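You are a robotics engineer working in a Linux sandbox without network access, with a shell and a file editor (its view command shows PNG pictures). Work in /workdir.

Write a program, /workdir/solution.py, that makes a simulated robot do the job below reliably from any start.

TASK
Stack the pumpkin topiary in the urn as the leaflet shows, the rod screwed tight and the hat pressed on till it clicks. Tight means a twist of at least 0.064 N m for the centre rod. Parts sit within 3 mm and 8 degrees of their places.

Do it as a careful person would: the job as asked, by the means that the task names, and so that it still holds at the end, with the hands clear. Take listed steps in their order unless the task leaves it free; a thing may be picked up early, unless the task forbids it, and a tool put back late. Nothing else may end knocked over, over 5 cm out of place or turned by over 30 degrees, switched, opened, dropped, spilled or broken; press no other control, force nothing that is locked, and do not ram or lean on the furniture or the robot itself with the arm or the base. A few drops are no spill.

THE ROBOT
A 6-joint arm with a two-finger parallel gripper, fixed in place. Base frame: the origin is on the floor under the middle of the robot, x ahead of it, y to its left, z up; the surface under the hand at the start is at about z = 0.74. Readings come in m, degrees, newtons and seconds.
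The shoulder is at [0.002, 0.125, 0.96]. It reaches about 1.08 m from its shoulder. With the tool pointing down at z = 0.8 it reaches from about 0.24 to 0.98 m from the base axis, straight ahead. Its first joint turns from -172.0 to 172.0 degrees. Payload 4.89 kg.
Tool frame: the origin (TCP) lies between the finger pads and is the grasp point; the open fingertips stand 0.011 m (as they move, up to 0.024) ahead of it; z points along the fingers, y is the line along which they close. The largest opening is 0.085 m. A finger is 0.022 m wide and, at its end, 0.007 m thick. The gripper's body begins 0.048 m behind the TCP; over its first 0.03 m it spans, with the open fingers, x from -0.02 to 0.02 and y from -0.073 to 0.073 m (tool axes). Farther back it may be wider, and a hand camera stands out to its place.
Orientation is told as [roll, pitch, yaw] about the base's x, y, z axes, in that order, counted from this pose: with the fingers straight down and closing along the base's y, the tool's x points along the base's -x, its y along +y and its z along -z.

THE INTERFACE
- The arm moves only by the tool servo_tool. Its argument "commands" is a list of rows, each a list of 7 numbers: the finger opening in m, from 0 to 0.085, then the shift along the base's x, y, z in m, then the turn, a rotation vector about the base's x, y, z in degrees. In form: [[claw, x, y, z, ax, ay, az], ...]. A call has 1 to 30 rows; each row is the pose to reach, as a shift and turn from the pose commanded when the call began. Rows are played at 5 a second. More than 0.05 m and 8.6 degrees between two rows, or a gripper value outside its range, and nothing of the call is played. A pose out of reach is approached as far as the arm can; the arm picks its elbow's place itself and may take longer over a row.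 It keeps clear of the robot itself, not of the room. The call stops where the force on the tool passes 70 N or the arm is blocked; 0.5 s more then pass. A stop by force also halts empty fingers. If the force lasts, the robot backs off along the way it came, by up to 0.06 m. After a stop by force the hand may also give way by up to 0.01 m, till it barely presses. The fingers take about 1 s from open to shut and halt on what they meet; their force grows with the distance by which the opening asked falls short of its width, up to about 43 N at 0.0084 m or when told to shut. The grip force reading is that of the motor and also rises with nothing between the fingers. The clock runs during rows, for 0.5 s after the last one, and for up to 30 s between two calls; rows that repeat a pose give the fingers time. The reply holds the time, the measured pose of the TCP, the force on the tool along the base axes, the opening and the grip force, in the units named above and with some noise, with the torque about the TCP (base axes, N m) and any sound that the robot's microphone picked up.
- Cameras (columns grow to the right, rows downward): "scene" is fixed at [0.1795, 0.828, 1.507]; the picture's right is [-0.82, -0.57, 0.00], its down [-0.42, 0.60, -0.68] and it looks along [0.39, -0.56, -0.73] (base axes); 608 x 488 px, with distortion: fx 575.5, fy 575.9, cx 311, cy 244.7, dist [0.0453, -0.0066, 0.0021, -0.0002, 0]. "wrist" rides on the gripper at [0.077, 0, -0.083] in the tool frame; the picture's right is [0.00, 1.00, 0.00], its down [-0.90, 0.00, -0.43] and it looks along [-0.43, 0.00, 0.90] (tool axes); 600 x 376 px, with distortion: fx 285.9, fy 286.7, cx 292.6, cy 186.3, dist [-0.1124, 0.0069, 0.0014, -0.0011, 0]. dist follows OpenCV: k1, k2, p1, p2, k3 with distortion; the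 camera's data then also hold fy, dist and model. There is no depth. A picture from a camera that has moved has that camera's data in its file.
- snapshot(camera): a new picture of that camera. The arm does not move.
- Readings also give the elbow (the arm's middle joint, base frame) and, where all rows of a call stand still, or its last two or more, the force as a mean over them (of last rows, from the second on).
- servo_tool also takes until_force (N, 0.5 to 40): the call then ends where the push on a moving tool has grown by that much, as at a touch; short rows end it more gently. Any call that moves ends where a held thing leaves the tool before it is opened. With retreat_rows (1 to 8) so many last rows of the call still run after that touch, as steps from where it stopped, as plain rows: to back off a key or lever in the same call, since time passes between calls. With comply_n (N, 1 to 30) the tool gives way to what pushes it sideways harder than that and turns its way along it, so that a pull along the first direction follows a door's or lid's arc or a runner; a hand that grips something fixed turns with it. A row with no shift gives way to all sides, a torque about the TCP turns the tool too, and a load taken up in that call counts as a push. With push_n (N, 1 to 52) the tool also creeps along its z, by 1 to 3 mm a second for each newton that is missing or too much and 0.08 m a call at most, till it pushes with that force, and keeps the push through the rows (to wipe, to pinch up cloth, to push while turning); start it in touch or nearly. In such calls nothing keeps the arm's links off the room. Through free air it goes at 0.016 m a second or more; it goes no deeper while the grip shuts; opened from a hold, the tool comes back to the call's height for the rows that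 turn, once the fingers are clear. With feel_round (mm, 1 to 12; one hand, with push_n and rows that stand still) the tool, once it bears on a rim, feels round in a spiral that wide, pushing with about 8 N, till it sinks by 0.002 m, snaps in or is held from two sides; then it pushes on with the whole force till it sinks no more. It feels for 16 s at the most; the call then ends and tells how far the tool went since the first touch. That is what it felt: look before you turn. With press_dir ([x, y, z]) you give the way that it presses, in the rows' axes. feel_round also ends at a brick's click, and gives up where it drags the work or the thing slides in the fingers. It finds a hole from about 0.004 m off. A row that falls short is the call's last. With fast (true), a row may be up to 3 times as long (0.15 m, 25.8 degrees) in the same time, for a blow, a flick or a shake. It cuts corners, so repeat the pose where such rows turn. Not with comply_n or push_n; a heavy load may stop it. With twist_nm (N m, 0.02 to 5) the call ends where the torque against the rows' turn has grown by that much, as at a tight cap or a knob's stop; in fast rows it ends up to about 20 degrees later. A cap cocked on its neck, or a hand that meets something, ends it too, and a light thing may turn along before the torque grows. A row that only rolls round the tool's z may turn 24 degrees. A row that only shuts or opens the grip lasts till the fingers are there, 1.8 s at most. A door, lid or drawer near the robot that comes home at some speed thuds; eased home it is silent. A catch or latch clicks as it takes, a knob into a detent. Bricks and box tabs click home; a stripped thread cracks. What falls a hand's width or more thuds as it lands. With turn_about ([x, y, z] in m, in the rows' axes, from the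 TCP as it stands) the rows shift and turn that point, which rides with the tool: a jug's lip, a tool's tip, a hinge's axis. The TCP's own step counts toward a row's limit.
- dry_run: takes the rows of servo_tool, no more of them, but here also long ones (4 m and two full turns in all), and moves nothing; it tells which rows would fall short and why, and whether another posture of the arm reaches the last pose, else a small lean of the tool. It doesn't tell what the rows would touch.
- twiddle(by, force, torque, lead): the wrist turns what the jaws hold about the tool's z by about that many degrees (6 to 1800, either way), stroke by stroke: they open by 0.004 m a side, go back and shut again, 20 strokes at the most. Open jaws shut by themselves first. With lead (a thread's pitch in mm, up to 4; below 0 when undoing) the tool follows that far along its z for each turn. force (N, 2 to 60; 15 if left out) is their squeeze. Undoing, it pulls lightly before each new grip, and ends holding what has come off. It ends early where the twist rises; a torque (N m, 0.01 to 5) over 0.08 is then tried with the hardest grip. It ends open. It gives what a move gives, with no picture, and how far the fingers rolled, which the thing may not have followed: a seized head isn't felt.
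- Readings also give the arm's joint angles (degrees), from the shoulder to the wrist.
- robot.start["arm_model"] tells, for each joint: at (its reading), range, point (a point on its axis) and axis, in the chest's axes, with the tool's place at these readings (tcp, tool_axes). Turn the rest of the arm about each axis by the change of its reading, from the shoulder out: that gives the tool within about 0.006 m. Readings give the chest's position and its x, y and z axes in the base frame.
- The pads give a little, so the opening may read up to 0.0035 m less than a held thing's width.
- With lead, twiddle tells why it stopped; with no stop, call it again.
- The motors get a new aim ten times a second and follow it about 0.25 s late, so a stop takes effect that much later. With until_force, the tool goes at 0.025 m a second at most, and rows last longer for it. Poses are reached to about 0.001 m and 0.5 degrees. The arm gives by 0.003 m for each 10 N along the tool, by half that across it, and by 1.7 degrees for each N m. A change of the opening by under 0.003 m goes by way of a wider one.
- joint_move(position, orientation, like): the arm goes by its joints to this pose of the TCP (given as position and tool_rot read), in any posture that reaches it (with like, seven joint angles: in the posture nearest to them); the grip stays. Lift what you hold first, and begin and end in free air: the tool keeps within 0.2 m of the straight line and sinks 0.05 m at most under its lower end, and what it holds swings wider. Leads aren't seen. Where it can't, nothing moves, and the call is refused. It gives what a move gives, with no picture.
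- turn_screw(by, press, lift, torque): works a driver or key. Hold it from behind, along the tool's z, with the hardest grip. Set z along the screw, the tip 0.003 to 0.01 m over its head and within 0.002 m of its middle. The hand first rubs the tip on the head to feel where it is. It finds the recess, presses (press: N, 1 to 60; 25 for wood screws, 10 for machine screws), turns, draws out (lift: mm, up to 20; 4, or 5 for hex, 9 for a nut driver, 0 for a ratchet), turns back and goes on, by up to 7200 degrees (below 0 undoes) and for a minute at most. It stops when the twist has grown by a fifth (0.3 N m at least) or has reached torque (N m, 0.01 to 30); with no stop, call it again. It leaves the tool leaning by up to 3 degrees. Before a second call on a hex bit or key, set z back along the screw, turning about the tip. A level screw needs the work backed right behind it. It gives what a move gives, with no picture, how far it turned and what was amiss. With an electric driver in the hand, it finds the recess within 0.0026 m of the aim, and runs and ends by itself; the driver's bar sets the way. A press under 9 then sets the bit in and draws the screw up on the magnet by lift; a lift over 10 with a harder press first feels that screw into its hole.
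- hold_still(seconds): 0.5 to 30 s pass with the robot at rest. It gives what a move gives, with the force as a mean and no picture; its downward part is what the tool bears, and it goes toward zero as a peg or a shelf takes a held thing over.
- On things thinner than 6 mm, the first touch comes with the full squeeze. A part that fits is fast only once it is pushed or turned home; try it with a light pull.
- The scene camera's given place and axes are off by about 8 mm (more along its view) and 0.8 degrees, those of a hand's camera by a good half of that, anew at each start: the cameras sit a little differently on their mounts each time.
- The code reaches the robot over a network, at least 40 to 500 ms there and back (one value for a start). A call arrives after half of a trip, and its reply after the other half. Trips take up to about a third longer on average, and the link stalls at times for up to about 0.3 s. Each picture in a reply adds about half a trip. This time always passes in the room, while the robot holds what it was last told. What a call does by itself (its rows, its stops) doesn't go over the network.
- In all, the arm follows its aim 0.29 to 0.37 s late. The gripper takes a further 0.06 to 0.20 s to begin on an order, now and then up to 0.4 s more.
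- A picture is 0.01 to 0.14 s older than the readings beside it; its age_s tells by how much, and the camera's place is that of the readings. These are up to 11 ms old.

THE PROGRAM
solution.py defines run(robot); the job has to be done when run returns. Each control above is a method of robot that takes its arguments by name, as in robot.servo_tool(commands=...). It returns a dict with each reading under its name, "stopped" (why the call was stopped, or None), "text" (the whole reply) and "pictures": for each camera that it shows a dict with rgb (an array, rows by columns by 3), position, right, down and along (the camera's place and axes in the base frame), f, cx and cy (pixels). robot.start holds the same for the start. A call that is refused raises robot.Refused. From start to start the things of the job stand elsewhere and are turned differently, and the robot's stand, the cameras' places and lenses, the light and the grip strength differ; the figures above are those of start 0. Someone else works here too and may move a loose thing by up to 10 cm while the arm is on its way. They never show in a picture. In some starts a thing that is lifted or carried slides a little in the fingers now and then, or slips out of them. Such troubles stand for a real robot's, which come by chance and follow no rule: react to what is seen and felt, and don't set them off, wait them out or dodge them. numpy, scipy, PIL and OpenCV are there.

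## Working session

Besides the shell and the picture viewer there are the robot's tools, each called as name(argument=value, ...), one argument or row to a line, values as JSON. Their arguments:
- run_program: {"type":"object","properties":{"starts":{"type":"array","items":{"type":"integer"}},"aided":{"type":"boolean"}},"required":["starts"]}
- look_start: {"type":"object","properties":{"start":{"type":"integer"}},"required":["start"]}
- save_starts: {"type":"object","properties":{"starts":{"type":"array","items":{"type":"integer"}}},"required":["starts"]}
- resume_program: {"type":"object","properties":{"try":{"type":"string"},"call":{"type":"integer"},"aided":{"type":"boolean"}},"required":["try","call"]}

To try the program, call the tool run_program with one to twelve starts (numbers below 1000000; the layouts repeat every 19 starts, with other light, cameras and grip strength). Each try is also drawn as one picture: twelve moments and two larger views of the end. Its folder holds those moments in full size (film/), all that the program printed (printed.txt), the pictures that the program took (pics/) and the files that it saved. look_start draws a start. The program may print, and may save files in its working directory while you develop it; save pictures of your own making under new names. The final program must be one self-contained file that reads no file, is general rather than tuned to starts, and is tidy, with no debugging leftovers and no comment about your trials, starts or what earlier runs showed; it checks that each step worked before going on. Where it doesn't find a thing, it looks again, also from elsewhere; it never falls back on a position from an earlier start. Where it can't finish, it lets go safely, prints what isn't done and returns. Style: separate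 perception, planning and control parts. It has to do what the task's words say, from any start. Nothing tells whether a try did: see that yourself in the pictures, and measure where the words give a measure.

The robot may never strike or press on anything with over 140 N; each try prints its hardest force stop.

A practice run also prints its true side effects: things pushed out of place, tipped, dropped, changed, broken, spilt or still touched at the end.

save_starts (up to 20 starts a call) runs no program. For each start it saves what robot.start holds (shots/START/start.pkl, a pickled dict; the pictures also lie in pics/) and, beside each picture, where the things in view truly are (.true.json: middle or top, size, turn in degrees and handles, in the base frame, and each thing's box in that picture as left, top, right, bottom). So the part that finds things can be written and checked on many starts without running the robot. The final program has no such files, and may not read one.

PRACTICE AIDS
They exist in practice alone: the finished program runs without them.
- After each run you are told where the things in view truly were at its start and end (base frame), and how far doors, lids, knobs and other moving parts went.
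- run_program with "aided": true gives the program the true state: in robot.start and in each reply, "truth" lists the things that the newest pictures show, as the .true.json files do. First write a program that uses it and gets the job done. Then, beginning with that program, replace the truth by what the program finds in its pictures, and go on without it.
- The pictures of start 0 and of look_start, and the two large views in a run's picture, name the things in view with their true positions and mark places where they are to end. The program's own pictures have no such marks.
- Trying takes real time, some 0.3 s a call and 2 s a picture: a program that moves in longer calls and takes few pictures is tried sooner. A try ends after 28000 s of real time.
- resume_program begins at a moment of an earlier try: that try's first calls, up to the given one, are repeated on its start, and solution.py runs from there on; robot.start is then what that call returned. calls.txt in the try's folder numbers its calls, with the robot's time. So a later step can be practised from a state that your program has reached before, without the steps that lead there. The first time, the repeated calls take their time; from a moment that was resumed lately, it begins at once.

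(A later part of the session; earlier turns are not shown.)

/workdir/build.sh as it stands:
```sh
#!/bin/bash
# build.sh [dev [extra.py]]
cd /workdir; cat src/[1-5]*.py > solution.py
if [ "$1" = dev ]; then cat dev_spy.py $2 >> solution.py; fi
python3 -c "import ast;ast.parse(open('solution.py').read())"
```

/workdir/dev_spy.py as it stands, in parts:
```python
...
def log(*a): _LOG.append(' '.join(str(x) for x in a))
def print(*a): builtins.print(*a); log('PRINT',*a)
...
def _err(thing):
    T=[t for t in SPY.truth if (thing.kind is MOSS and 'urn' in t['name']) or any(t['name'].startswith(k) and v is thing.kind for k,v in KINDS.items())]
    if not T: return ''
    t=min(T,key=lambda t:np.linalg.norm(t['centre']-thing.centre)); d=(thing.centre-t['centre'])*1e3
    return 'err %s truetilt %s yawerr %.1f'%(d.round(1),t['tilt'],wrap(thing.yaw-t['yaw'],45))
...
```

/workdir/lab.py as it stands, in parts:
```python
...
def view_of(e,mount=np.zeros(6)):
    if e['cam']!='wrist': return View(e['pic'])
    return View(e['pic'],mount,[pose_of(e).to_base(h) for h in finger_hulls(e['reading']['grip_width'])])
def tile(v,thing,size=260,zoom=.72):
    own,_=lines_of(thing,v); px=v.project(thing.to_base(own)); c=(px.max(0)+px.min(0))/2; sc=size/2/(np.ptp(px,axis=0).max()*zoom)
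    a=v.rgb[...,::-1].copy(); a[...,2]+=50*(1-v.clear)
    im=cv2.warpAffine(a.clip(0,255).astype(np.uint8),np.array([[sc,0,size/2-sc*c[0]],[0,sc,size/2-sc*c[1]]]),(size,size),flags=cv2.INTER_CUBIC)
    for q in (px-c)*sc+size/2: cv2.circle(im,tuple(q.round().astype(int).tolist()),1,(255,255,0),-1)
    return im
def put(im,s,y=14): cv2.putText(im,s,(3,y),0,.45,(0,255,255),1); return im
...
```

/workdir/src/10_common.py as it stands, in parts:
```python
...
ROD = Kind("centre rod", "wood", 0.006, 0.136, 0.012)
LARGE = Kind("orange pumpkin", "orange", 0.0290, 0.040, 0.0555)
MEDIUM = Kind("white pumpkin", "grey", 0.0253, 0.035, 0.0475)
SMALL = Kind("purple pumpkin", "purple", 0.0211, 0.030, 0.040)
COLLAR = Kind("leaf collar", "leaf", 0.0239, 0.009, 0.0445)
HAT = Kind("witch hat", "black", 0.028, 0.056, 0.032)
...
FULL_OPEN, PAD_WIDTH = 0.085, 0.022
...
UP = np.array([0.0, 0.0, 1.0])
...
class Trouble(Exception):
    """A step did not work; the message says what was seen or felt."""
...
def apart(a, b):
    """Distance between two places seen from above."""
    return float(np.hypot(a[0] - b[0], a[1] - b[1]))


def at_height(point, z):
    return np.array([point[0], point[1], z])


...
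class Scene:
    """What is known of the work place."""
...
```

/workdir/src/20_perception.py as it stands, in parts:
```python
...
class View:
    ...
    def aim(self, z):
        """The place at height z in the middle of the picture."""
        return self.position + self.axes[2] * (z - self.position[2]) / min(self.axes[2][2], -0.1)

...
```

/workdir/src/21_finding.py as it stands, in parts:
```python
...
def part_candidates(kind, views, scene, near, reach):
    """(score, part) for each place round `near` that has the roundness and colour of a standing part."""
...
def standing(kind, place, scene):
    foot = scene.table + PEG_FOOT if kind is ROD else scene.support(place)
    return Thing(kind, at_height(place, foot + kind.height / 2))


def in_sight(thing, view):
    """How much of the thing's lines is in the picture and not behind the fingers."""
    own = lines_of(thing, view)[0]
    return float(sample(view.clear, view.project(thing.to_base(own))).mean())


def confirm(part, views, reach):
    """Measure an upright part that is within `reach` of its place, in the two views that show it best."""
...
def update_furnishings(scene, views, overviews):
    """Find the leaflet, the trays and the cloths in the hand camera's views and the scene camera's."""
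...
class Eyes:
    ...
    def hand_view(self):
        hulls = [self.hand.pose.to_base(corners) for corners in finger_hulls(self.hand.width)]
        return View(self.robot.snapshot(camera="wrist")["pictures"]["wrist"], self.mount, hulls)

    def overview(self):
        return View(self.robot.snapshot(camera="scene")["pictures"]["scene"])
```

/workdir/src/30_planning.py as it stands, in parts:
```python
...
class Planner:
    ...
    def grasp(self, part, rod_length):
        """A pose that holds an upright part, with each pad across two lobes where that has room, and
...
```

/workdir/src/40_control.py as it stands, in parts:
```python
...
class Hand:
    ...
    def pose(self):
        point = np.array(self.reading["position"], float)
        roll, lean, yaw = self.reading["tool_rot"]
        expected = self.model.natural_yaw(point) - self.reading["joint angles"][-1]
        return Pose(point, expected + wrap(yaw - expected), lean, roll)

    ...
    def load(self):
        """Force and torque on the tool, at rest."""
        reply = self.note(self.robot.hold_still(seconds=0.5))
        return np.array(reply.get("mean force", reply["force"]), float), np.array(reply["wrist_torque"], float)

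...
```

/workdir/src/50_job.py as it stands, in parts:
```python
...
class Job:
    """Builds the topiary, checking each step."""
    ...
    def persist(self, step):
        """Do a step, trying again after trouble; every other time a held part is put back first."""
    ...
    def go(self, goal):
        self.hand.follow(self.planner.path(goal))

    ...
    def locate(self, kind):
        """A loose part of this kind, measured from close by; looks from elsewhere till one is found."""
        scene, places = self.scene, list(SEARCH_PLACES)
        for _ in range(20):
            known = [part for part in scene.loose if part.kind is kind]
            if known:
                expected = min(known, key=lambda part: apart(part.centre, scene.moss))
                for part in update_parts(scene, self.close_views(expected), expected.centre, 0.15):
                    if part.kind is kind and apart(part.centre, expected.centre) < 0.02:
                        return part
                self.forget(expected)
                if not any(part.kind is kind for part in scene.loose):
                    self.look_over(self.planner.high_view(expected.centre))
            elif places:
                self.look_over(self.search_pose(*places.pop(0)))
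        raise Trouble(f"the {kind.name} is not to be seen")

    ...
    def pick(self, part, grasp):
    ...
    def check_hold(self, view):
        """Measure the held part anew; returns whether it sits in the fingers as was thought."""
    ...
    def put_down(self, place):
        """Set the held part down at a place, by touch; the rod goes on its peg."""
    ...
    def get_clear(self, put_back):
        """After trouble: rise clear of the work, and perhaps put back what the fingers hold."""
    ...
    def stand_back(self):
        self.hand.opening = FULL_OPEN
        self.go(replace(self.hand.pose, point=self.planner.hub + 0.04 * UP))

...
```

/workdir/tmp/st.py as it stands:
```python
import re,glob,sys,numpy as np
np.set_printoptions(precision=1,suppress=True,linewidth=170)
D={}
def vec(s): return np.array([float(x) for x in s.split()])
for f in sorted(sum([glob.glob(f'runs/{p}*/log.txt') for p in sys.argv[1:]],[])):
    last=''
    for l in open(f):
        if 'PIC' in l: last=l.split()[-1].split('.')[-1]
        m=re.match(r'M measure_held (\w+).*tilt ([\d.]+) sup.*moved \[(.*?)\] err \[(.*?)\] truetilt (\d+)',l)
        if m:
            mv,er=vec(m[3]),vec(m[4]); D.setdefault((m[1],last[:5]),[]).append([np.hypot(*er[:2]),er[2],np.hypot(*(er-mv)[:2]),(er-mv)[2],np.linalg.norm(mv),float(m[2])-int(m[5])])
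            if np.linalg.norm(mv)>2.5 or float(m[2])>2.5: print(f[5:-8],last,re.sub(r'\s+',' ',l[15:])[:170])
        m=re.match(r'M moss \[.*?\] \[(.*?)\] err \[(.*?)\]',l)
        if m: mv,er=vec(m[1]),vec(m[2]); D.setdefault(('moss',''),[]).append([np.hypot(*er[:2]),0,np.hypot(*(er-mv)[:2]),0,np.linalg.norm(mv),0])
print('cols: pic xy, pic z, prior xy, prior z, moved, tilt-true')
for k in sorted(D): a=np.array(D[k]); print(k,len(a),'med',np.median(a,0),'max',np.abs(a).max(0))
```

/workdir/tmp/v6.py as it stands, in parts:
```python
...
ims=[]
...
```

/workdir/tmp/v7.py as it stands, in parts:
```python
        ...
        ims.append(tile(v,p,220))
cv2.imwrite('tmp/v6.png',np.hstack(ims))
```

run_program(
  starts=[27,28,29,30,31,32,33,34,35,36,37,38],
  aided=true,
)

```text
start 27: the program ran to its end; ended at 530 s after 276 calls; force stops 0; side effects: none; picture: runs/019_start27/film.png
truly, at the start (base frame, m): granite urn middle [0.568, 0.349, 0.781], turned -18.0 degrees; large bored pumpkin middle [0.7, 0.298, 0.76], turned 73.0 degrees; leaf collar middle [0.453, 0.36, 0.744], turned 88.0 degrees; medium bored pumpkin middle [0.63, 0.151, 0.761], turned -72.0 degrees; leaf collar middle [0.4, 0.496, 0.744], turned -109.0 degrees; small bored pumpkin middle [0.401, 0.177, 0.755], turned -15.0 degrees; centre rod middle [0.635, 0.515, 0.814], turned -90.0 degrees; witch hat middle [0.697, 0.391, 0.768], turned -145.0 degrees; purple t-shirt middle [0.732, -0.055, 0.776], its own corners (two of the hem, then the upper outer ends) [[0.732, 0.025, 0.742], [0.743, -0.048, 0.742], [0.64, -0.102, 0.741], [0.815, 0.0, 0.741]], the middle of its top edge [0.719, -0.137, 0.745], 19% lying open; pumpkin tray middle [0.58, 0.17, 0.746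], turned -90.0 degrees
truly, at the end (base frame, m): granite urn middle [0.568, 0.349, 0.781], turned -18.0 degrees; large bored pumpkin middle [0.569, 0.349, 0.83], turned 70.0 degrees; leaf collar middle [0.568, 0.349, 0.854], turned 70.0 degrees; medium bored pumpkin middle [0.567, 0.349, 0.876], turned -65.0 degrees; leaf collar middle [0.568, 0.349, 0.898], turned -110.0 degrees; small bored pumpkin middle [0.568, 0.35, 0.918], turned -21.0 degrees; witch hat middle [0.568, 0.349, 0.962], turned -145.0 degrees; pumpkin tray middle [0.58, 0.17, 0.746], turned -90.0 degrees
Done: the rod is tight, all parts are stacked on it, and the hat has clicked.

start 28: the program ran to its end; ended at 565 s after 275 calls; force stops 0; side effects: none; picture: runs/019_start28/film.png
truly, at the start (base frame, m): granite urn middle [0.38, -0.617, 0.781], turned 176.0 degrees; large bored pumpkin middle [0.286, -0.45, 0.76], turned -131.0 degrees; leaf collar middle [0.381, -0.466, 0.744], turned -87.0 degrees; medium bored pumpkin middle [0.326, -0.763, 0.757], turned 69.0 degrees; leaf collar middle [0.567, -0.632, 0.748], turned -109.0 degrees; small bored pumpkin middle [0.149, -0.501, 0.755], turned 169.0 degrees; centre rod middle [0.521, -0.68, 0.814], turned 179.0 degrees; witch hat middle [0.467, -0.775, 0.768], turned 110.0 degrees; purple t-shirt middle [-0.055, -0.782, 0.776], its own corners (two of the hem, then the upper outer ends) [[0.025, -0.782, 0.742], [-0.048, -0.793, 0.742], [-0.102, -0.69, 0.741], [0.0, -0.865, 0.741]], the middle of its top edge [-0.137, -0.769, 0.745], 19% lying open; pumpkin tray middle [0.165, -0.646, 0.746], turned 174.0 degrees
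truly, at the end (base frame, m): granite urn middle [0.38, -0.617, 0.781], turned 176.0 degrees; large bored pumpkin middle [0.379, -0.617, 0.83], turned -180.0 degrees; leaf collar middle [0.38, -0.616, 0.854], turned -97.0 degrees; medium bored pumpkin middle [0.379, -0.617, 0.876], turned 83.0 degrees; leaf collar middle [0.38, -0.617, 0.898], turned -142.0 degrees; small bored pumpkin middle [0.38, -0.617, 0.918], turned 174.0 degrees; witch hat middle [0.38, -0.617, 0.962], turned 110.0 degrees
Done: the rod is tight, all parts are stacked on it, and the hat has clicked.

start 29: the program ran to its end; ended at 486 s after 289 calls; force stops 0; side effects: none; picture: runs/019_start29/film.png
truly, at the start (base frame, m): granite urn middle [0.561, 0.272, 0.781], turned -149.0 degrees; large bored pumpkin middle [0.713, 0.157, 0.76], turned -95.0 degrees; leaf collar middle [0.544, 0.411, 0.748], turned -112.0 degrees; medium bored pumpkin middle [0.559, 0.076, 0.761], turned -38.0 degrees; leaf collar middle [0.702, 0.314, 0.744], turned -88.0 degrees; small bored pumpkin middle [0.412, 0.247, 0.755], turned -31.0 degrees; centre rod middle [0.635, 0.415, 0.814], turned -90.0 degrees; witch hat middle [0.478, 0.598, 0.768], turned -3.0 degrees; pumpkin tray middle [0.58, 0.07, 0.746], turned -90.0 degrees; trimming tray middle [0.58, 0.45, 0.752], turned -90.0 degrees
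truly, at the end (base frame, m): granite urn middle [0.561, 0.272, 0.781], turned -149.0 degrees; large bored pumpkin middle [0.561, 0.272, 0.83], turned -106.0 degrees; leaf collar middle [0.561, 0.272, 0.854], turned -93.0 degrees; medium bored pumpkin middle [0.561, 0.271, 0.876], turned -60.0 degrees; leaf collar middle [0.561, 0.272, 0.898], turned -106.0 degrees; small bored pumpkin middle [0.561, 0.271, 0.918], turned -14.0 degrees; witch hat middle [0.561, 0.272, 0.962], turned -2.0 degrees; pumpkin tray middle [0.58, 0.07, 0.746], turned -90.0 degrees
Done: the rod is tight, all parts are stacked on it, and the hat has clicked.

start 30: the program ran to its end; ended at 568 s after 286 calls; force stops 0; side effects: none; picture: runs/019_start30/film.png
truly, at the start (base frame, m): granite urn middle [0.269, -0.675, 0.781], turned 94.0 degrees; large bored pumpkin middle [0.276, -0.791, 0.76], turned -132.0 degrees; leaf collar middle [0.39, -0.502, 0.744], turned -91.0 degrees; medium bored pumpkin middle [0.089, -0.73, 0.761], turned 47.0 degrees; leaf collar middle [0.6, -0.637, 0.744], turned -70.0 degrees; small bored pumpkin middle [0.105, -0.617, 0.759], turned -11.0 degrees; centre rod middle [0.415, -0.735, 0.814], turned -180.0 degrees; witch hat middle [0.511, -0.819, 0.768], turned 171.0 degrees
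truly, at the end (base frame, m): granite urn middle [0.269, -0.675, 0.781], turned 94.0 degrees; large bored pumpkin middle [0.268, -0.675, 0.83], turned -133.0 degrees; leaf collar middle [0.269, -0.676, 0.854], turned -86.0 degrees; medium bored pumpkin middle [0.269, -0.676, 0.876], turned 2.0 degrees; leaf collar middle [0.269, -0.676, 0.898], turned -87.0 degrees; small bored pumpkin middle [0.269, -0.676, 0.918], turned 3.0 degrees; witch hat middle [0.269, -0.675, 0.962], turned 176.0 degrees
Done: the rod is tight, all parts are stacked on it, and the hat has clicked.

start 31: the program ran to its end; ended at 616 s after 280 calls; force stops 0; side effects: none; picture: runs/019_start31/film.png
truly, at the start (base frame, m): granite urn middle [0.355, -0.569, 0.781], turned 62.0 degrees; large bored pumpkin middle [0.227, -0.773, 0.76], turned -157.0 degrees; leaf collar middle [0.32, -0.761, 0.744], turned -161.0 degrees; medium bored pumpkin middle [0.125, -0.552, 0.761], turned -107.0 degrees; leaf collar middle [0.591, -0.619, 0.748], turned 90.0 degrees; small bored pumpkin middle [0.234, -0.548, 0.759], turned 91.0 degrees; centre rod middle [0.515, -0.685, 0.814], turned -180.0 degrees; witch hat middle [0.442, -0.76, 0.768], turned -135.0 degrees
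truly, at the end (base frame, m): granite urn middle [0.355, -0.569, 0.781], turned 62.0 degrees; large bored pumpkin middle [0.355, -0.569, 0.83], turned -118.0 degrees; leaf collar middle [0.354, -0.569, 0.854], turned -164.0 degrees; medium bored pumpkin middle [0.355, -0.569, 0.876], turned -74.0 degrees; leaf collar middle [0.355, -0.569, 0.898], turned 107.0 degrees; small bored pumpkin middle [0.355, -0.57, 0.918], turned 106.0 degrees; witch hat middle [0.355, -0.569, 0.962], turned -135.0 degrees
Done: the rod is tight, all parts are stacked on it, and the hat has clicked.

start 32: the program ran to its end; ended at 563 s after 275 calls; force stops 0; side effects: none; picture: runs/019_start32/film.png
truly, at the start (base frame, m): granite urn middle [0.36, -0.66, 0.781], turned 180.0 degrees; large bored pumpkin middle [0.286, -0.553, 0.76], turned -27.0 degrees; leaf collar middle [0.609, -0.666, 0.748], turned -10.0 degrees; medium bored pumpkin middle [0.193, -0.552, 0.757], turned 175.0 degrees; leaf collar middle [0.384, -0.517, 0.744], turned 104.0 degrees; small bored pumpkin middle [0.321, -0.769, 0.755], turned 143.0 degrees; centre rod middle [0.549, -0.727, 0.814], turned -176.0 degrees; witch hat middle [0.438, -0.779, 0.768], turned -7.0 degrees
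truly, at the end (base frame, m): granite urn middle [0.36, -0.66, 0.781], turned -180.0 degrees; large bored pumpkin middle [0.359, -0.659, 0.83], turned -47.0 degrees; leaf collar middle [0.361, -0.659, 0.898], turned -1.0 degrees; medium bored pumpkin middle [0.359, -0.66, 0.876], turned 134.0 degrees; leaf collar middle [0.36, -0.659, 0.854], turned 89.0 degrees; small bored pumpkin middle [0.36, -0.66, 0.918], turned 134.0 degrees; witch hat middle [0.36, -0.66, 0.962], turned -7.0 degrees
Done: the rod is tight, all parts are stacked on it, and the hat has clicked.

start 33: the program ran to its end; ended at 609 s after 291 calls; force stops 0; side effects: none; picture: runs/019_start33/film.png
truly, at the start (base frame, m): granite urn middle [0.349, -0.701, 0.781], turned -166.0 degrees; large bored pumpkin middle [0.18, -0.71, 0.764], turned 153.0 degrees; leaf collar middle [0.629, -0.541, 0.744], turned 111.0 degrees; medium bored pumpkin middle [0.122, -0.61, 0.761], turned -136.0 degrees; leaf collar middle [0.519, -0.487, 0.744], turned -160.0 degrees; small bored pumpkin middle [0.327, -0.509, 0.755], turned 54.0 degrees; centre rod middle [0.515, -0.735, 0.814], turned -180.0 degrees; witch hat middle [0.601, -0.629, 0.772], turned 21.0 degrees
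truly, at the end (base frame, m): granite urn middle [0.349, -0.701, 0.781], turned -166.0 degrees; large bored pumpkin middle [0.349, -0.701, 0.83], turned -124.0 degrees; leaf collar middle [0.349, -0.701, 0.898], turned 101.0 degrees; medium bored pumpkin middle [0.348, -0.701, 0.876], turned -79.0 degrees; leaf collar middle [0.348, -0.702, 0.854], turned -169.0 degrees; small bored pumpkin middle [0.348, -0.702, 0.918], turned 56.0 degrees; witch hat middle [0.349, -0.701, 0.962], turned 25.0 degrees
Trying again: the orange pumpkin is no longer where it was.
Done: the rod is tight, all parts are stacked on it, and the hat has clicked.

start 34: the program ran to its end; ended at 600 s after 286 calls; force stops 0; side effects: none; picture: runs/019_start34/film.png
truly, at the start (base frame, m): granite urn middle [0.582, 0.342, 0.781], turned -169.0 degrees; large bored pumpkin middle [0.463, 0.281, 0.76], turned -68.0 degrees; leaf collar middle [0.46, 0.705, 0.744], turned 28.0 degrees; medium bored pumpkin middle [0.643, 0.143, 0.761], turned 76.0 degrees; leaf collar middle [0.461, 0.383, 0.744], turned -115.0 degrees; small bored pumpkin middle [0.692, 0.394, 0.755], turned 101.0 degrees; centre rod middle [0.637, 0.51, 0.814], turned -86.0 degrees; witch hat middle [0.517, 0.577, 0.772], turned -119.0 degrees; pumpkin tray middle [0.577, 0.141, 0.746], turned -93.0 degrees
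truly, at the end (base frame, m): granite urn middle [0.582, 0.342, 0.781], turned -169.0 degrees; large bored pumpkin middle [0.582, 0.342, 0.83], turned -80.0 degrees; leaf collar middle [0.581, 0.342, 0.898], turned 10.0 degrees; medium bored pumpkin middle [0.582, 0.342, 0.876], turned 100.0 degrees; leaf collar middle [0.581, 0.342, 0.854], turned -125.0 degrees; small bored pumpkin middle [0.582, 0.343, 0.918], turned 100.0 degrees; witch hat middle [0.582, 0.342, 0.962], turned -119.0 degrees; pumpkin tray middle [0.577, 0.141, 0.746], turned -93.0 degrees
Done: the rod is tight, all parts are stacked on it, and the hat has clicked.

start 35: the program ran to its end; ended at 577 s after 276 calls; force stops 0; side effects: none; picture: runs/019_start35/film.png
truly, at the start (base frame, m): granite urn middle [0.315, -0.605, 0.781], turned 101.0 degrees; large bored pumpkin middle [0.352, -0.766, 0.76], turned -117.0 degrees; leaf collar middle [0.489, -0.831, 0.744], turned -54.0 degrees; medium bored pumpkin middle [0.058, -0.516, 0.757], turned -179.0 degrees; leaf collar middle [0.504, -0.549, 0.744], turned -39.0 degrees; small bored pumpkin middle [0.251, -0.789, 0.755], turned -103.0 degrees; centre rod middle [0.465, -0.735, 0.814], turned -180.0 degrees; witch hat middle [0.629, -0.67, 0.768], turned -86.0 degrees; pumpkin tray middle [0.114, -0.69, 0.746], turned 175.0 degrees
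truly, at the end (base frame, m): granite urn middle [0.315, -0.605, 0.781], turned 101.0 degrees; large bored pumpkin middle [0.315, -0.605, 0.83], turned -126.0 degrees; leaf collar middle [0.314, -0.605, 0.898], turned -36.0 degrees; medium bored pumpkin middle [0.315, -0.605, 0.876], turned 144.0 degrees; leaf collar middle [0.316, -0.605, 0.854], turned -80.0 degrees; small bored pumpkin middle [0.315, -0.606, 0.918], turned -81.0 degrees; witch hat middle [0.315, -0.605, 0.962], turned -86.0 degrees
Done: the rod is tight, all parts are stacked on it, and the hat has clicked.

start 36: the program ran to its end; ended at 527 s after 281 calls; force stops 0; side effects: none; picture: runs/019_start36/film.png
truly, at the start (base frame, m): granite urn middle [0.356, 0.561, 0.781], turned -77.0 degrees; large bored pumpkin middle [0.57, 0.692, 0.764], turned 102.0 degrees; leaf collar middle [0.005, 0.615, 0.744], turned 10.0 degrees; medium bored pumpkin middle [0.499, 0.653, 0.761], turned -179.0 degrees; leaf collar middle [0.357, 0.766, 0.744], turned -70.0 degrees; small bored pumpkin middle [0.447, 0.818, 0.755], turned 175.0 degrees; centre rod middle [0.185, 0.735, 0.814], turned 0.0 degrees; witch hat middle [0.205, 0.65, 0.772], turned -84.0 degrees; orange t-shirt middle [-0.075, 0.828, 0.776], its own corners (two of the hem, then the upper outer ends) [[0.005, 0.828, 0.742], [-0.067, 0.817, 0.742], [-0.122, 0.921, 0.741], [-0.02, 0.745, 0.741]], the middle of its top edge [-0.157, 0.841, 0.745], 20% lying open
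truly, at the end (base frame, m): granite urn middle [0.356, 0.561, 0.781], turned -77.0 degrees; large bored pumpkin middle [0.356, 0.561, 0.83], turned 101.0 degrees; leaf collar middle [0.356, 0.561, 0.898], turned 13.0 degrees; medium bored pumpkin middle [0.356, 0.561, 0.876], turned -169.0 degrees; leaf collar middle [0.357, 0.561, 0.854], turned -79.0 degrees; small bored pumpkin middle [0.357, 0.561, 0.918], turned -169.0 degrees; witch hat middle [0.356, 0.561, 0.962], turned -84.0 degrees
Done: the rod is tight, all parts are stacked on it, and the hat has clicked.

start 37: the program ran to its end; ended at 494 s after 285 calls; force stops 0; side effects: none; picture: runs/019_start37/film.png
truly, at the start (base frame, m): granite urn middle [0.373, -0.52, 0.781], turned -79.0 degrees; large bored pumpkin middle [0.41, -0.708, 0.76], turned 168.0 degrees; leaf collar middle [0.486, -0.436, 0.744], turned -116.0 degrees; medium bored pumpkin middle [0.205, -0.446, 0.757], turned -35.0 degrees; leaf collar middle [0.316, -0.703, 0.744], turned 4.0 degrees; small bored pumpkin middle [0.133, -0.627, 0.759], turned 138.0 degrees; centre rod middle [0.515, -0.685, 0.814], turned -180.0 degrees; witch hat middle [0.513, -0.582, 0.772], turned -9.0 degrees; pumpkin tray middle [0.17, -0.63, 0.746], turned -180.0 degrees; purple t-shirt middle [-0.055, -0.782, 0.776], its own corners (two of the hem, then the upper outer ends) [[0.025, -0.782, 0.742], [-0.048, -0.793, 0.742], [-0.102, -0.69, 0.741], [0.0, -0.865, 0.741]], the middle of its top edge [-0.137, -0.769, 0.745], 19% lying open
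truly, at the end (base frame, m): granite urn middle [0.373, -0.52, 0.781], turned -79.0 degrees; large bored pumpkin middle [0.372, -0.52, 0.83], turned 149.0 degrees; leaf collar middle [0.372, -0.52, 0.854], turned -121.0 degrees; medium bored pumpkin middle [0.373, -0.52, 0.876], turned -31.0 degrees; leaf collar middle [0.373, -0.52, 0.898], turned 14.0 degrees; small bored pumpkin middle [0.373, -0.52, 0.918], turned 149.0 degrees; witch hat middle [0.373, -0.52, 0.962], turned -9.0 degrees
Done: the rod is tight, all parts are stacked on it, and the hat has clicked.

start 38: the program ran to its end; ended at 583 s after 298 calls; force stops 0; side effects: none; picture: runs/019_start38/film.png
truly, at the start (base frame, m): granite urn middle [0.598, 0.269, 0.781], turned 44.0 degrees; large bored pumpkin middle [0.387, 0.292, 0.76], turned 104.0 degrees; leaf collar middle [0.535, 0.599, 0.744], turned -42.0 degrees; medium bored pumpkin middle [0.559, 0.11, 0.761], turned -59.0 degrees; leaf collar middle [0.616, 0.473, 0.748], turned 74.0 degrees; small bored pumpkin middle [0.661, 0.119, 0.759], turned 178.0 degrees; centre rod middle [0.635, 0.415, 0.814], turned -90.0 degrees; witch hat middle [0.401, 0.508, 0.768], turned 54.0 degrees; pumpkin tray middle [0.593, 0.073, 0.746], turned -93.0 degrees; purple t-shirt middle [0.732, -0.155, 0.776], its own corners (two of the hem, then the upper outer ends) [[0.732, -0.075, 0.742], [0.743, -0.147, 0.742], [0.64, -0.202, 0.741], [0.815, -0.1, 0.741]], the middle of its top edge [0.719, -0.237, 0.745], 19% lying open
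truly, at the end (base frame, m): granite urn middle [0.598, 0.269, 0.781], turned 44.0 degrees; large bored pumpkin middle [0.599, 0.268, 0.83], turned 88.0 degrees; leaf collar middle [0.598, 0.268, 0.898], turned -47.0 degrees; medium bored pumpkin middle [0.598, 0.269, 0.876], turned -48.0 degrees; leaf collar middle [0.598, 0.268, 0.854], turned 87.0 degrees; witch hat middle [0.598, 0.269, 0.962], turned 54.0 degrees; pumpkin tray middle [0.593, 0.073, 0.746], turned -93.0 degrees
Trying again: the leaf collar is no longer where it was.
Done: the rod is tight, all parts are stacked on it, and the hat has clicked.
```

```bash
cd /workdir; python3 tmp/sum.py 019 | cut -c1-170; python3 tmp/st.py 019 | grep start | cut -c1-170; cat > exp8.py <<'EOF'


def _exp(self):
    hand, scene = self.hand, self.scene
    self.persist(self.survey)
    for n, kind in enumerate([HAT, MEDIUM, SMALL, HAT, LARGE, COLLAR, ROD, MEDIUM, SMALL, COLLAR, LARGE, HAT, COLLAR, ROD]):
        try:
            hand.opening = FULL_OPEN
            part = self.locate(kind)
            self.pick(part, self.planner.grasp(part, -1.0))
            geo = hand.held
            self.go(replace(hand.pose, point=at_height(hand.pose.point, 1.0)))
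            self.go(replace(hand.pose, point=scene.moss + (0.3 if kind is ROD else 0.22) * UP))
            v = self.eyes.hand_view()
            log('LIFT', n, kind.name, _err(hand.carried))
            self.check_hold(v)
            self.put_down(self.taken_from)
        except Trouble as t:
            log('LIFT', n, kind.name, 'TROUBLE', t, hand.pose.point)
            self.get_clear(False)
            self.eyes.overview()
            log('LIFT truth', [(t['name'][:8], t['centre'], t['tilt']) for t in SPY.truth if 'tilt' in t and kind.name.split()[-1] in t['name']])
    self.stand_back()
    raise Trouble('end')
Job.build = _exp
Job.not_done = lambda self: []
EOF
./build.sh dev exp8.py
```

```text
019_start27 pecks [1, 1, 1, 1, 1, 1, 1] minsup {'conf': [0.62, 0.83], 'meas': 0.85} F2.5 dry 3 CPU 20. []
019_start28 pecks [1, 1, 1, 1, 1, 1, 1] minsup {'conf': [0.82, 0.84], 'meas': 0.73} F4.1 dry 3 CPU 19. []
019_start29 pecks [2, 1, 1, 1, 1, 1, 1] minsup {'conf': [0.67, 0.84], 'meas': 0.71} F4.5 dry 3 CPU 21. ['stick#151', 'stick#152', 'stick#154', 'stick#156', 'stick#157', '
019_start30 pecks [1, 1, 2, 1, 1, 1, 2] minsup {'conf': [0.85, 0.86], 'meas': 0.78} F4.3 dry 3 CPU 20. ['stick#151', 'stick#245', 'stick#246']
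019_start31 pecks [1, 1, 1, 1, 1, 1, 1] minsup {'conf': [0.66, 0.79], 'meas': 0.76} F3.1 dry 4 CPU 20. []
019_start32 pecks [1, 1, 1, 1, 1, 1, 1] minsup {'conf': [0.8, 0.83], 'meas': 0.73} F2.6 dry 3 CPU 20. []
019_start33 pecks [1, 1, 1, 1, 1, 1, 1] minsup {'conf': [0.0, 0.56], 'meas': 0.8} F2.9 dry 3 CPU 21. []
019_start34 pecks [2, 1, 1, 1, 1, 1, 1] minsup {'conf': [0.82, 0.83], 'meas': 0.75} F2.4 dry 3 CPU 20. ['stick#120', 'stick#121']
019_start35 pecks [1, 1, 1, 1, 1, 1, 1] minsup {'conf': [0.67, 0.74], 'meas': 0.71} F3.0 dry 4 CPU 19. []
019_start36 pecks [1, 1, 2, 1, 1, 1, 2] minsup {'conf': [0.7, 0.82], 'meas': 0.77} F4.1 dry 3 CPU 21. []
019_start37 pecks [2, 1, 1, 1, 1, 1, 2] minsup {'conf': [0.61, 0.85], 'meas': 0.82} F4.0 dry 3 CPU 20. ['stick#120', 'stick#121']
019_start38 pecks [2, 1, 1, 1, 1, 1, 1] minsup {'conf': [0.07, 0.67], 'meas': 0.78} F3.3 dry 3 CPU 20. ['stick#182', 'stick#183']
019_start29 carry_to_urn witch hat [0.5652 0.295 1.0175] tilt 2.3 sup 0.71 vis 0.79 moved [-0.6 -6.9 -4.4] err [ 0.2 -1. 0.5] truetilt 1 yawerr 1.9 
019_start29 line_up_over_urn witch hat [0.5608 0.2718 0.9906] tilt 1.9 sup 0.79 vis 0.83 moved [-0.2 -0.6 -2.8] err [ 0.8 -2.2 0.6] truetilt 3 yawerr 2.0 
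019_start32 carry_to_urn leaf collar [ 0.4433 -0.5796 0.9601] tilt 5.1 sup 0.99 vis 0.90 moved [-3.9 -3.3 -3.6] err [-0.7 0.4 -0.9] truetilt 5 yawerr -0.2 
019_start33 carry_to_urn leaf collar [ 0.4656 -0.6788 0.9622] tilt 1.7 sup 0.94 vis 1.00 moved [ 0.4 0.1 -2.7] err [ 0.6 0.2 -2.8] truetilt 0 yawerr 0.3 
019_start33 carry_to_urn white pumpkin [ 0.4704 -0.6767 0.9682] tilt 0.2 sup 0.93 vis 0.85 moved [2.6 0.5 0.8] err [ 0.4 0.3 -0.8] truetilt 1 yawerr 0.6 
019_start34 line_up_over_urn witch hat [0.5816 0.343 0.9929] tilt 2.6 sup 0.81 vis 0.76 moved [-0.3 -0.4 -0.7] err [-0.4 0. -1.1] truetilt 0 yawerr -16.0 
```

run_program(
  starts=[9,5,11],
  aided=true,
)

```text
start 9: the program ran to its end; ended at 588 s after 486 calls; force stops 0; side effects: none; picture: runs/020_start9/film.png
truly, at the start (base frame, m): granite urn middle [0.38, -0.617, 0.781], turned 176.0 degrees; large bored pumpkin middle [0.286, -0.45, 0.76], turned -131.0 degrees; leaf collar middle [0.381, -0.466, 0.744], turned -87.0 degrees; medium bored pumpkin middle [0.326, -0.763, 0.757], turned 69.0 degrees; leaf collar middle [0.567, -0.632, 0.748], turned -109.0 degrees; small bored pumpkin middle [0.149, -0.501, 0.755], turned 169.0 degrees; centre rod middle [0.521, -0.68, 0.814], turned 179.0 degrees; witch hat middle [0.467, -0.775, 0.768], turned 110.0 degrees
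truly, at the end (base frame, m): granite urn middle [0.38, -0.617, 0.781], turned 176.0 degrees; large bored pumpkin middle [0.286, -0.453, 0.76], turned -145.0 degrees; leaf collar middle [0.381, -0.468, 0.744], turned -42.0 degrees; medium bored pumpkin middle [0.247, -0.794, 0.757], turned 177.0 degrees; leaf collar middle [0.566, -0.633, 0.748], turned -109.0 degrees; small bored pumpkin middle [0.147, -0.502, 0.755], turned 165.0 degrees; centre rod middle [0.52, -0.681, 0.814], turned 166.0 degrees; witch hat middle [0.454, -0.776, 0.768], turned 79.0 degrees
Stopped: end. Not done: standing back.

start 5: the program ran to its end; ended at 563 s after 431 calls; force stops 0; side effects: none; picture: runs/020_start5/film.png
truly, at the start (base frame, m): granite urn middle [0.352, -0.608, 0.781], turned -178.0 degrees; large bored pumpkin middle [0.326, -0.435, 0.76], turned 129.0 degrees; leaf collar middle [0.55, -0.764, 0.744], turned -179.0 degrees; medium bored pumpkin middle [0.209, -0.583, 0.761], turned -23.0 degrees; leaf collar middle [0.437, -0.505, 0.744], turned -102.0 degrees; small bored pumpkin middle [0.165, -0.704, 0.759], turned 30.0 degrees; centre rod middle [0.53, -0.672, 0.814], turned 175.0 degrees; witch hat middle [0.415, -0.756, 0.768], turned 124.0 degrees
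truly, at the end (base frame, m): granite urn middle [0.352, -0.608, 0.781], turned -178.0 degrees; large bored pumpkin middle [0.327, -0.435, 0.76], turned 131.0 degrees; leaf collar middle [0.55, -0.764, 0.744], turned -179.0 degrees; medium bored pumpkin middle [0.208, -0.583, 0.761], turned -23.0 degrees; leaf collar middle [0.439, -0.508, 0.744], turned -74.0 degrees; small bored pumpkin middle [0.166, -0.705, 0.759], turned 34.0 degrees; centre rod middle [0.44, -0.635, 0.746], turned 27.0 degrees; witch hat middle [0.414, -0.754, 0.768], turned 114.0 degrees
Stopped: the centre rod slipped out of the fingers. Not done: standing back.

start 11: the program ran to its end; ended at 449 s after 394 calls; force stops 0; side effects: none; picture: runs/020_start11/film.png
truly, at the start (base frame, m): granite urn middle [0.269, -0.675, 0.781], turned 94.0 degrees; large bored pumpkin middle [0.276, -0.791, 0.76], turned -132.0 degrees; leaf collar middle [0.39, -0.502, 0.744], turned -91.0 degrees; medium bored pumpkin middle [0.089, -0.73, 0.761], turned 47.0 degrees; leaf collar middle [0.6, -0.637, 0.744], turned -70.0 degrees; small bored pumpkin middle [0.105, -0.617, 0.759], turned -11.0 degrees; centre rod middle [0.415, -0.735, 0.814], turned -180.0 degrees; witch hat middle [0.511, -0.819, 0.768], turned 171.0 degrees
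truly, at the end (base frame, m): granite urn middle [0.269, -0.675, 0.781], turned 94.0 degrees; large bored pumpkin middle [0.318, -0.852, 0.76], turned -164.0 degrees; leaf collar middle [0.388, -0.504, 0.744], turned -116.0 degrees; medium bored pumpkin middle [0.089, -0.73, 0.761], turned 47.0 degrees; leaf collar middle [0.6, -0.637, 0.744], turned -70.0 degrees; small bored pumpkin middle [0.105, -0.617, 0.759], turned -10.0 degrees; centre rod middle [0.306, -0.753, 0.752], turned -70.0 degrees; witch hat middle [0.495, -0.825, 0.768], turned 177.0 degrees
Stopped: end. Not done: standing back.
```

```bash
cd /workdir && for r in runs/020*; do echo $r; grep -E "^LIFT" $r/log.txt | sed 's/  */ /g' | cut -c1-200; done
```

```text
runs/020_start11
LIFT 0 witch hat TROUBLE a pose that is needed is blocked or out of reach [ 0.5075 -0.8153 0.8306]
LIFT truth [('witch ha', [0.51, -0.819, 0.869], 0)]
LIFT 1 white pumpkin TROUBLE the witch hat slipped out of the fingers [ 0.0643 -0.7052 0.8523]
LIFT truth [('large bo', [0.276, -0.791, 0.76], 0), ('medium b', [0.089, -0.73, 0.761], 0), ('small bo', [0.105, -0.617, 0.759], 0), ('pumpkin ', [0.065, -0.677, 0.746], 0)]
LIFT 2 purple pumpkin err [ 1.8 0.8 -3. ] truetilt 2 yawerr 13.7
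LIFT 3 witch hat TROUBLE a pose that is needed is blocked or out of reach [ 0.4996 -0.8231 0.8286]
LIFT truth [('witch ha', [0.503, -0.824, 0.869], 0)]
LIFT 4 orange pumpkin TROUBLE the witch hat slipped out of the fingers [ 0.248 -0.8126 0.852 ]
LIFT truth [('large bo', [0.276, -0.791, 0.76], 0), ('medium b', [0.089, -0.73, 0.761], 0), ('small bo', [0.105, -0.616, 0.759], 0), ('pumpkin ', [0.065, -0.677, 0.746], 0)]
LIFT 5 leaf collar err [-0.7 -0.4 -1. ] truetilt 0 yawerr -0.5
LIFT 6 centre rod err [-0.3 0.1 3. ] truetilt 0 yawerr 0.1
LIFT 6 centre rod TROUBLE the centre rod sticks before it is on its place [ 0.4145 -0.7353 0.8636]
LIFT truth [('centre r', [0.415, -0.735, 0.904], 0)]
LIFT 7 white pumpkin TROUBLE the centre rod slipped out of the fingers [ 0.0903 -0.764 0.9329]
LIFT truth [('large bo', [0.275, -0.795, 0.76], 0), ('medium b', [0.089, -0.73, 0.761], 0), ('small bo', [0.105, -0.616, 0.759], 0), ('pumpkin ', [0.065, -0.677, 0.746], 0)]
LIFT 8 purple pumpkin err [ 0.7 -0. -0.2] truetilt 0 yawerr -0.8
LIFT 9 leaf collar err [ 0.1 0. -0. ] truetilt 0 yawerr -0.1
LIFT 10 orange pumpkin TROUBLE a pose that is needed is blocked or out of reach [ 0.2721 -0.7966 0.8295]
LIFT truth [('large bo', [0.274, -0.794, 0.86], 0), ('medium b', [0.089, -0.73, 0.761], 0), ('small bo', [0.105, -0.617, 0.759], 0), ('pumpkin ', [0.065, -0.677, 0.746], 0)]
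LIFT 11 witch hat TROUBLE the orange pumpkin slipped out of the fingers [ 0.4777 -0.7965 0.8597]
LIFT truth [('witch ha', [0.495, -0.825, 0.768], 0)]
LIFT 12 leaf collar err [ 0.2 -0.3 -0.7] truetilt 0 yawerr -0.2
LIFT 13 centre rod TROUBLE the centre rod is not to be seen [-0.1512 -0.7068 1.0715]
LIFT truth [('centre r', [0.306, -0.753, 0.752], 95)]
runs/020_start5
LIFT 0 witch hat err [ 0.1 0.1 -1.8] truetilt 0 yawerr 13.0
LIFT 1 white pumpkin err [ 1. -0.1 -0.9] truetilt 0 yawerr -0.3
LIFT 2 purple pumpkin err [-0.2 -0.8 -0. ] truetilt 1 yawerr 1.5
LIFT 3 witch hat err [-0.6 0.8 0.3] truetilt 0 yawerr 20.0
LIFT 4 orange pumpkin err [ 0.2 -0.7 -1. ] truetilt 0 yawerr -5.2
LIFT 5 leaf collar err [-0.7 0.3 -0. ] truetilt 0 yawerr -0.2
LIFT 6 centre rod err [-0.3 0. 0.7] truetilt 0 yawerr 4.0
LIFT 7 white pumpkin err [-0.2 0.3 0.4] truetilt 0 yawerr 1.4
LIFT 8 purple pumpkin err [ 1.2 -1.4 -1.8] truetilt 1 yawerr -2.7
LIFT 9 leaf collar err [ 0.1 0.4 -0.3] truetilt 0 yawerr -0.1
LIFT 10 orange pumpkin err [-0.2 0.3 0.4] truetilt 0 yawerr 1.1
LIFT 11 witch hat err [-0. 0.2 -0.1] truetilt 0 yawerr 21.0
LIFT 12 leaf collar err [-0.6 0.4 -0.1] truetilt 0 yawerr -0.8
LIFT 13 centre rod err [-0.6 0.3 1.8] truetilt 0 yawerr -10.0
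LIFT 13 centre rod TROUBLE the centre rod sticks before it is on its place [ 0.5308 -0.6723 0.864 ]
LIFT truth [('centre r', [0.53, -0.672, 0.904], 0)]
runs/020_start9
LIFT 0 witch hat TROUBLE a pose that is needed is blocked or out of reach [ 0.466 -0.7765 0.8301]
LIFT truth [('witch ha', [0.467, -0.776, 0.867], 0)]
LIFT 1 white pumpkin TROUBLE the witch hat slipped out of the fingers [ 0.3114 -0.7332 0.8495]
LIFT truth [('large bo', [0.286, -0.45, 0.76], 0), ('medium b', [0.326, -0.763, 0.757], 0), ('small bo', [0.149, -0.501, 0.755], 0), ('pumpkin ', [0.165, -0.646, 0.746], 0)]
LIFT 2 purple pumpkin err [ 0.1 -0.3 -0.3] truetilt 0 yawerr -3.5
LIFT 3 witch hat TROUBLE the witch hat is not to be seen [ 0.4437 -0.676 1.071 ]
LIFT truth [('witch ha', [0.465, -0.775, 0.768], 0)]
LIFT 4 orange pumpkin err [-0.2 -0.3 -0.3] truetilt 0 yawerr 0.0
LIFT 5 leaf collar err [-0.4 -0.5 -0. ] truetilt 0 yawerr -0.1
LIFT 6 centre rod err [-0.6 0.5 -0.3] truetilt 0 yawerr 1.0
LIFT 7 white pumpkin TROUBLE a pose that is needed is blocked or out of reach [ 0.3313 -0.766 0.8275]
LIFT truth [('large bo', [0.284, -0.451, 0.76], 0), ('medium b', [0.324, -0.764, 0.858], 0), ('small bo', [0.147, -0.502, 0.755], 0), ('pumpkin ', [0.165, -0.646, 0.746], 0)]
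LIFT 8 purple pumpkin TROUBLE the white pumpkin slipped out of the fingers [ 0.1451 -0.5374 0.8472]
LIFT truth [('large bo', [0.284, -0.451, 0.76], 0), ('medium b', [0.247, -0.794, 0.757], 180), ('small bo', [0.147, -0.502, 0.755], 0), ('pumpkin ', [0.165, -0.646, 0.746], 0)]
LIFT 9 leaf collar err [ 0.3 -0.5 -0.2] truetilt 0 yawerr -0.2
LIFT 10 orange pumpkin err [-0.5 0.5 -0.6] truetilt 0 yawerr -7.2
LIFT 11 witch hat TROUBLE a pose that is needed is blocked or out of reach [ 0.4643 -0.7747 0.8297]
LIFT truth [('witch ha', [0.464, -0.775, 0.868], 0)]
LIFT 12 leaf collar TROUBLE the witch hat slipped out of the fingers [ 0.4029 -0.4437 0.8366]
LIFT truth [('leaf col', [0.381, -0.468, 0.744], 0), ('leaf col', [0.567, -0.633, 0.748], 0)]
LIFT 13 centre rod err [-0.2 -0.4 -0.8] truetilt 0 yawerr -14.0
```

```bash
cd /workdir && cat > tmp/v8.py <<'EOF'
exec(open('lab.py').read())
L=load('020_start9'); ims=[]
S=[e for e in L if e['tag']=='survey' or 'survey' in e['tag']]; mt=[e for e in L if e['moss'] is not None][-1]['mount']
sc=Scene(moss=[e for e in L if e['moss'] is not None][-1]['moss'])
update_furnishings(sc,[view_of(x,mt) for x in S if x['cam']=='wrist'],[view_of(x) for x in S if x['cam']=='scene'])
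for i,e in enumerate(L):
    if 'look_over' in e['tag']:
        v=view_of(e,mt); p=standing(HAT,np.array([.465,-.775,0]),sc); s=in_sight(p,v)
        c=[(round(a,2),round(apart(b.centre,p.centre),3),round(confirm(b,[v],.005).support,2)) for a,b in part_candidates(HAT,[v],sc,v.aim(.74),.4)]
        print(i,round(s,2),v.position.round(2),c,round(confirm(p,[v],.005).support,2))
        if s>.5: ims.append(put(tile(v,p,220,1.2),str(i)))
cv2.imwrite('tmp/v6.png',np.hstack(ims[:6]))
EOF
python3 tmp/v8.py; cat > exp9.py <<'EOF'


KIT = (ROD, LARGE, MEDIUM, COLLAR, SMALL, COLLAR, HAT)
EOF
./build.sh dev exp9.py
```

```text
Traceback (most recent call last):
  File "/workdir/tmp/v8.py", line 5, in <module>
    update_furnishings(sc,[view_of(x,mt) for x in S if x['cam']=='wrist'],[view_of(x) for x in S if x['cam']=='scene'])
    ~~~~~~~~~~~~~~~~~~^^^^^^^^^^^^^^^^^^^^^^^^^^^^^^^^^^^^^^^^^^^^^^^^^^^^^^^^^^^^^^^^^^^^^^^^^^^^^^^^^^^^^^^^^^^^^^^^^
  File "<string>", line 220, in update_furnishings
  File "<string>", line 98, in find_leaflet
  File "<string>", line 78, in best_template
  File "<string>", line 33, in mean
  File "<string>", line 62, in smear
cv2.error: OpenCV(4.12.0) :-1: error: (-5:Bad argument) in function 'filter2D'
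> Overload resolution failed:
>  - src is not a numpy array, neither a scalar
>  - Expected Ptr<cv::UMat> for argument 'src'
```

View /workdir/tmp/v6.png

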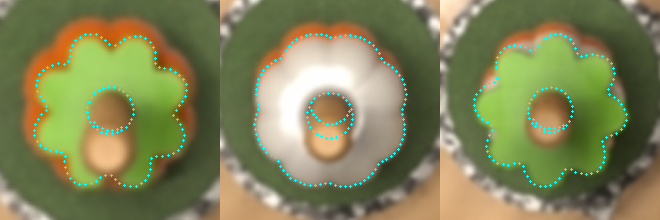

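run_program(
  starts=[9,5],
  aided=true,
)

```text
start 9: the program ran to its end; ended at 585 s after 314 calls; force stops 0; side effects: none; picture: runs/021_start9/film.png
truly, at the start (base frame, m): granite urn middle [0.38, -0.617, 0.781], turned 176.0 degrees; large bored pumpkin middle [0.286, -0.45, 0.76], turned -131.0 degrees; leaf collar middle [0.381, -0.466, 0.744], turned -87.0 degrees; medium bored pumpkin middle [0.326, -0.763, 0.757], turned 69.0 degrees; leaf collar middle [0.567, -0.632, 0.748], turned -109.0 degrees; small bored pumpkin middle [0.149, -0.501, 0.755], turned 169.0 degrees; centre rod middle [0.521, -0.68, 0.814], turned 179.0 degrees; witch hat middle [0.467, -0.775, 0.768], turned 110.0 degrees
truly, at the end (base frame, m): granite urn middle [0.38, -0.617, 0.781], turned 176.0 degrees; large bored pumpkin middle [0.38, -0.617, 0.83], turned 176.0 degrees; leaf collar middle [0.38, -0.617, 0.889], turned -94.0 degrees; medium bored pumpkin middle [0.38, -0.617, 0.867], turned 86.0 degrees; leaf collar middle [0.38, -0.616, 0.928], turned -140.0 degrees; small bored pumpkin middle [0.38, -0.617, 0.909], turned 130.0 degrees; witch hat middle [0.38, -0.617, 0.962], turned 110.0 degrees
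Trying again: the fingers shut to 0 mm, which does not suit the leaf collar.
Done: the rod is tight, all parts are stacked on it, and the hat has clicked.

start 5: the program ran to its end; ended at 637 s after 346 calls; force stops 0; side effects: none; picture: runs/021_start5/film.png
truly, at the start (base frame, m): granite urn middle [0.352, -0.608, 0.781], turned -178.0 degrees; large bored pumpkin middle [0.326, -0.435, 0.76], turned 129.0 degrees; leaf collar middle [0.55, -0.764, 0.744], turned -179.0 degrees; medium bored pumpkin middle [0.209, -0.583, 0.761], turned -23.0 degrees; leaf collar middle [0.437, -0.505, 0.744], turned -102.0 degrees; small bored pumpkin middle [0.165, -0.704, 0.759], turned 30.0 degrees; centre rod middle [0.53, -0.672, 0.814], turned 175.0 degrees; witch hat middle [0.415, -0.756, 0.768], turned 124.0 degrees
truly, at the end (base frame, m): granite urn middle [0.311, -0.541, 0.781], turned 178.0 degrees; large bored pumpkin middle [0.312, -0.541, 0.83], turned 132.0 degrees; medium bored pumpkin middle [0.312, -0.541, 0.867], turned -3.0 degrees; leaf collar middle [0.312, -0.541, 0.889], turned -93.0 degrees; small bored pumpkin middle [0.312, -0.541, 0.909], turned 43.0 degrees; witch hat middle [0.311, -0.541, 0.962], turned 124.0 degrees
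Trying again: the views of the urn do not agree.
Trying again: the leaf collar slipped out of the fingers.
Done: the rod is tight, all parts are stacked on it, and the hat has clicked.
```

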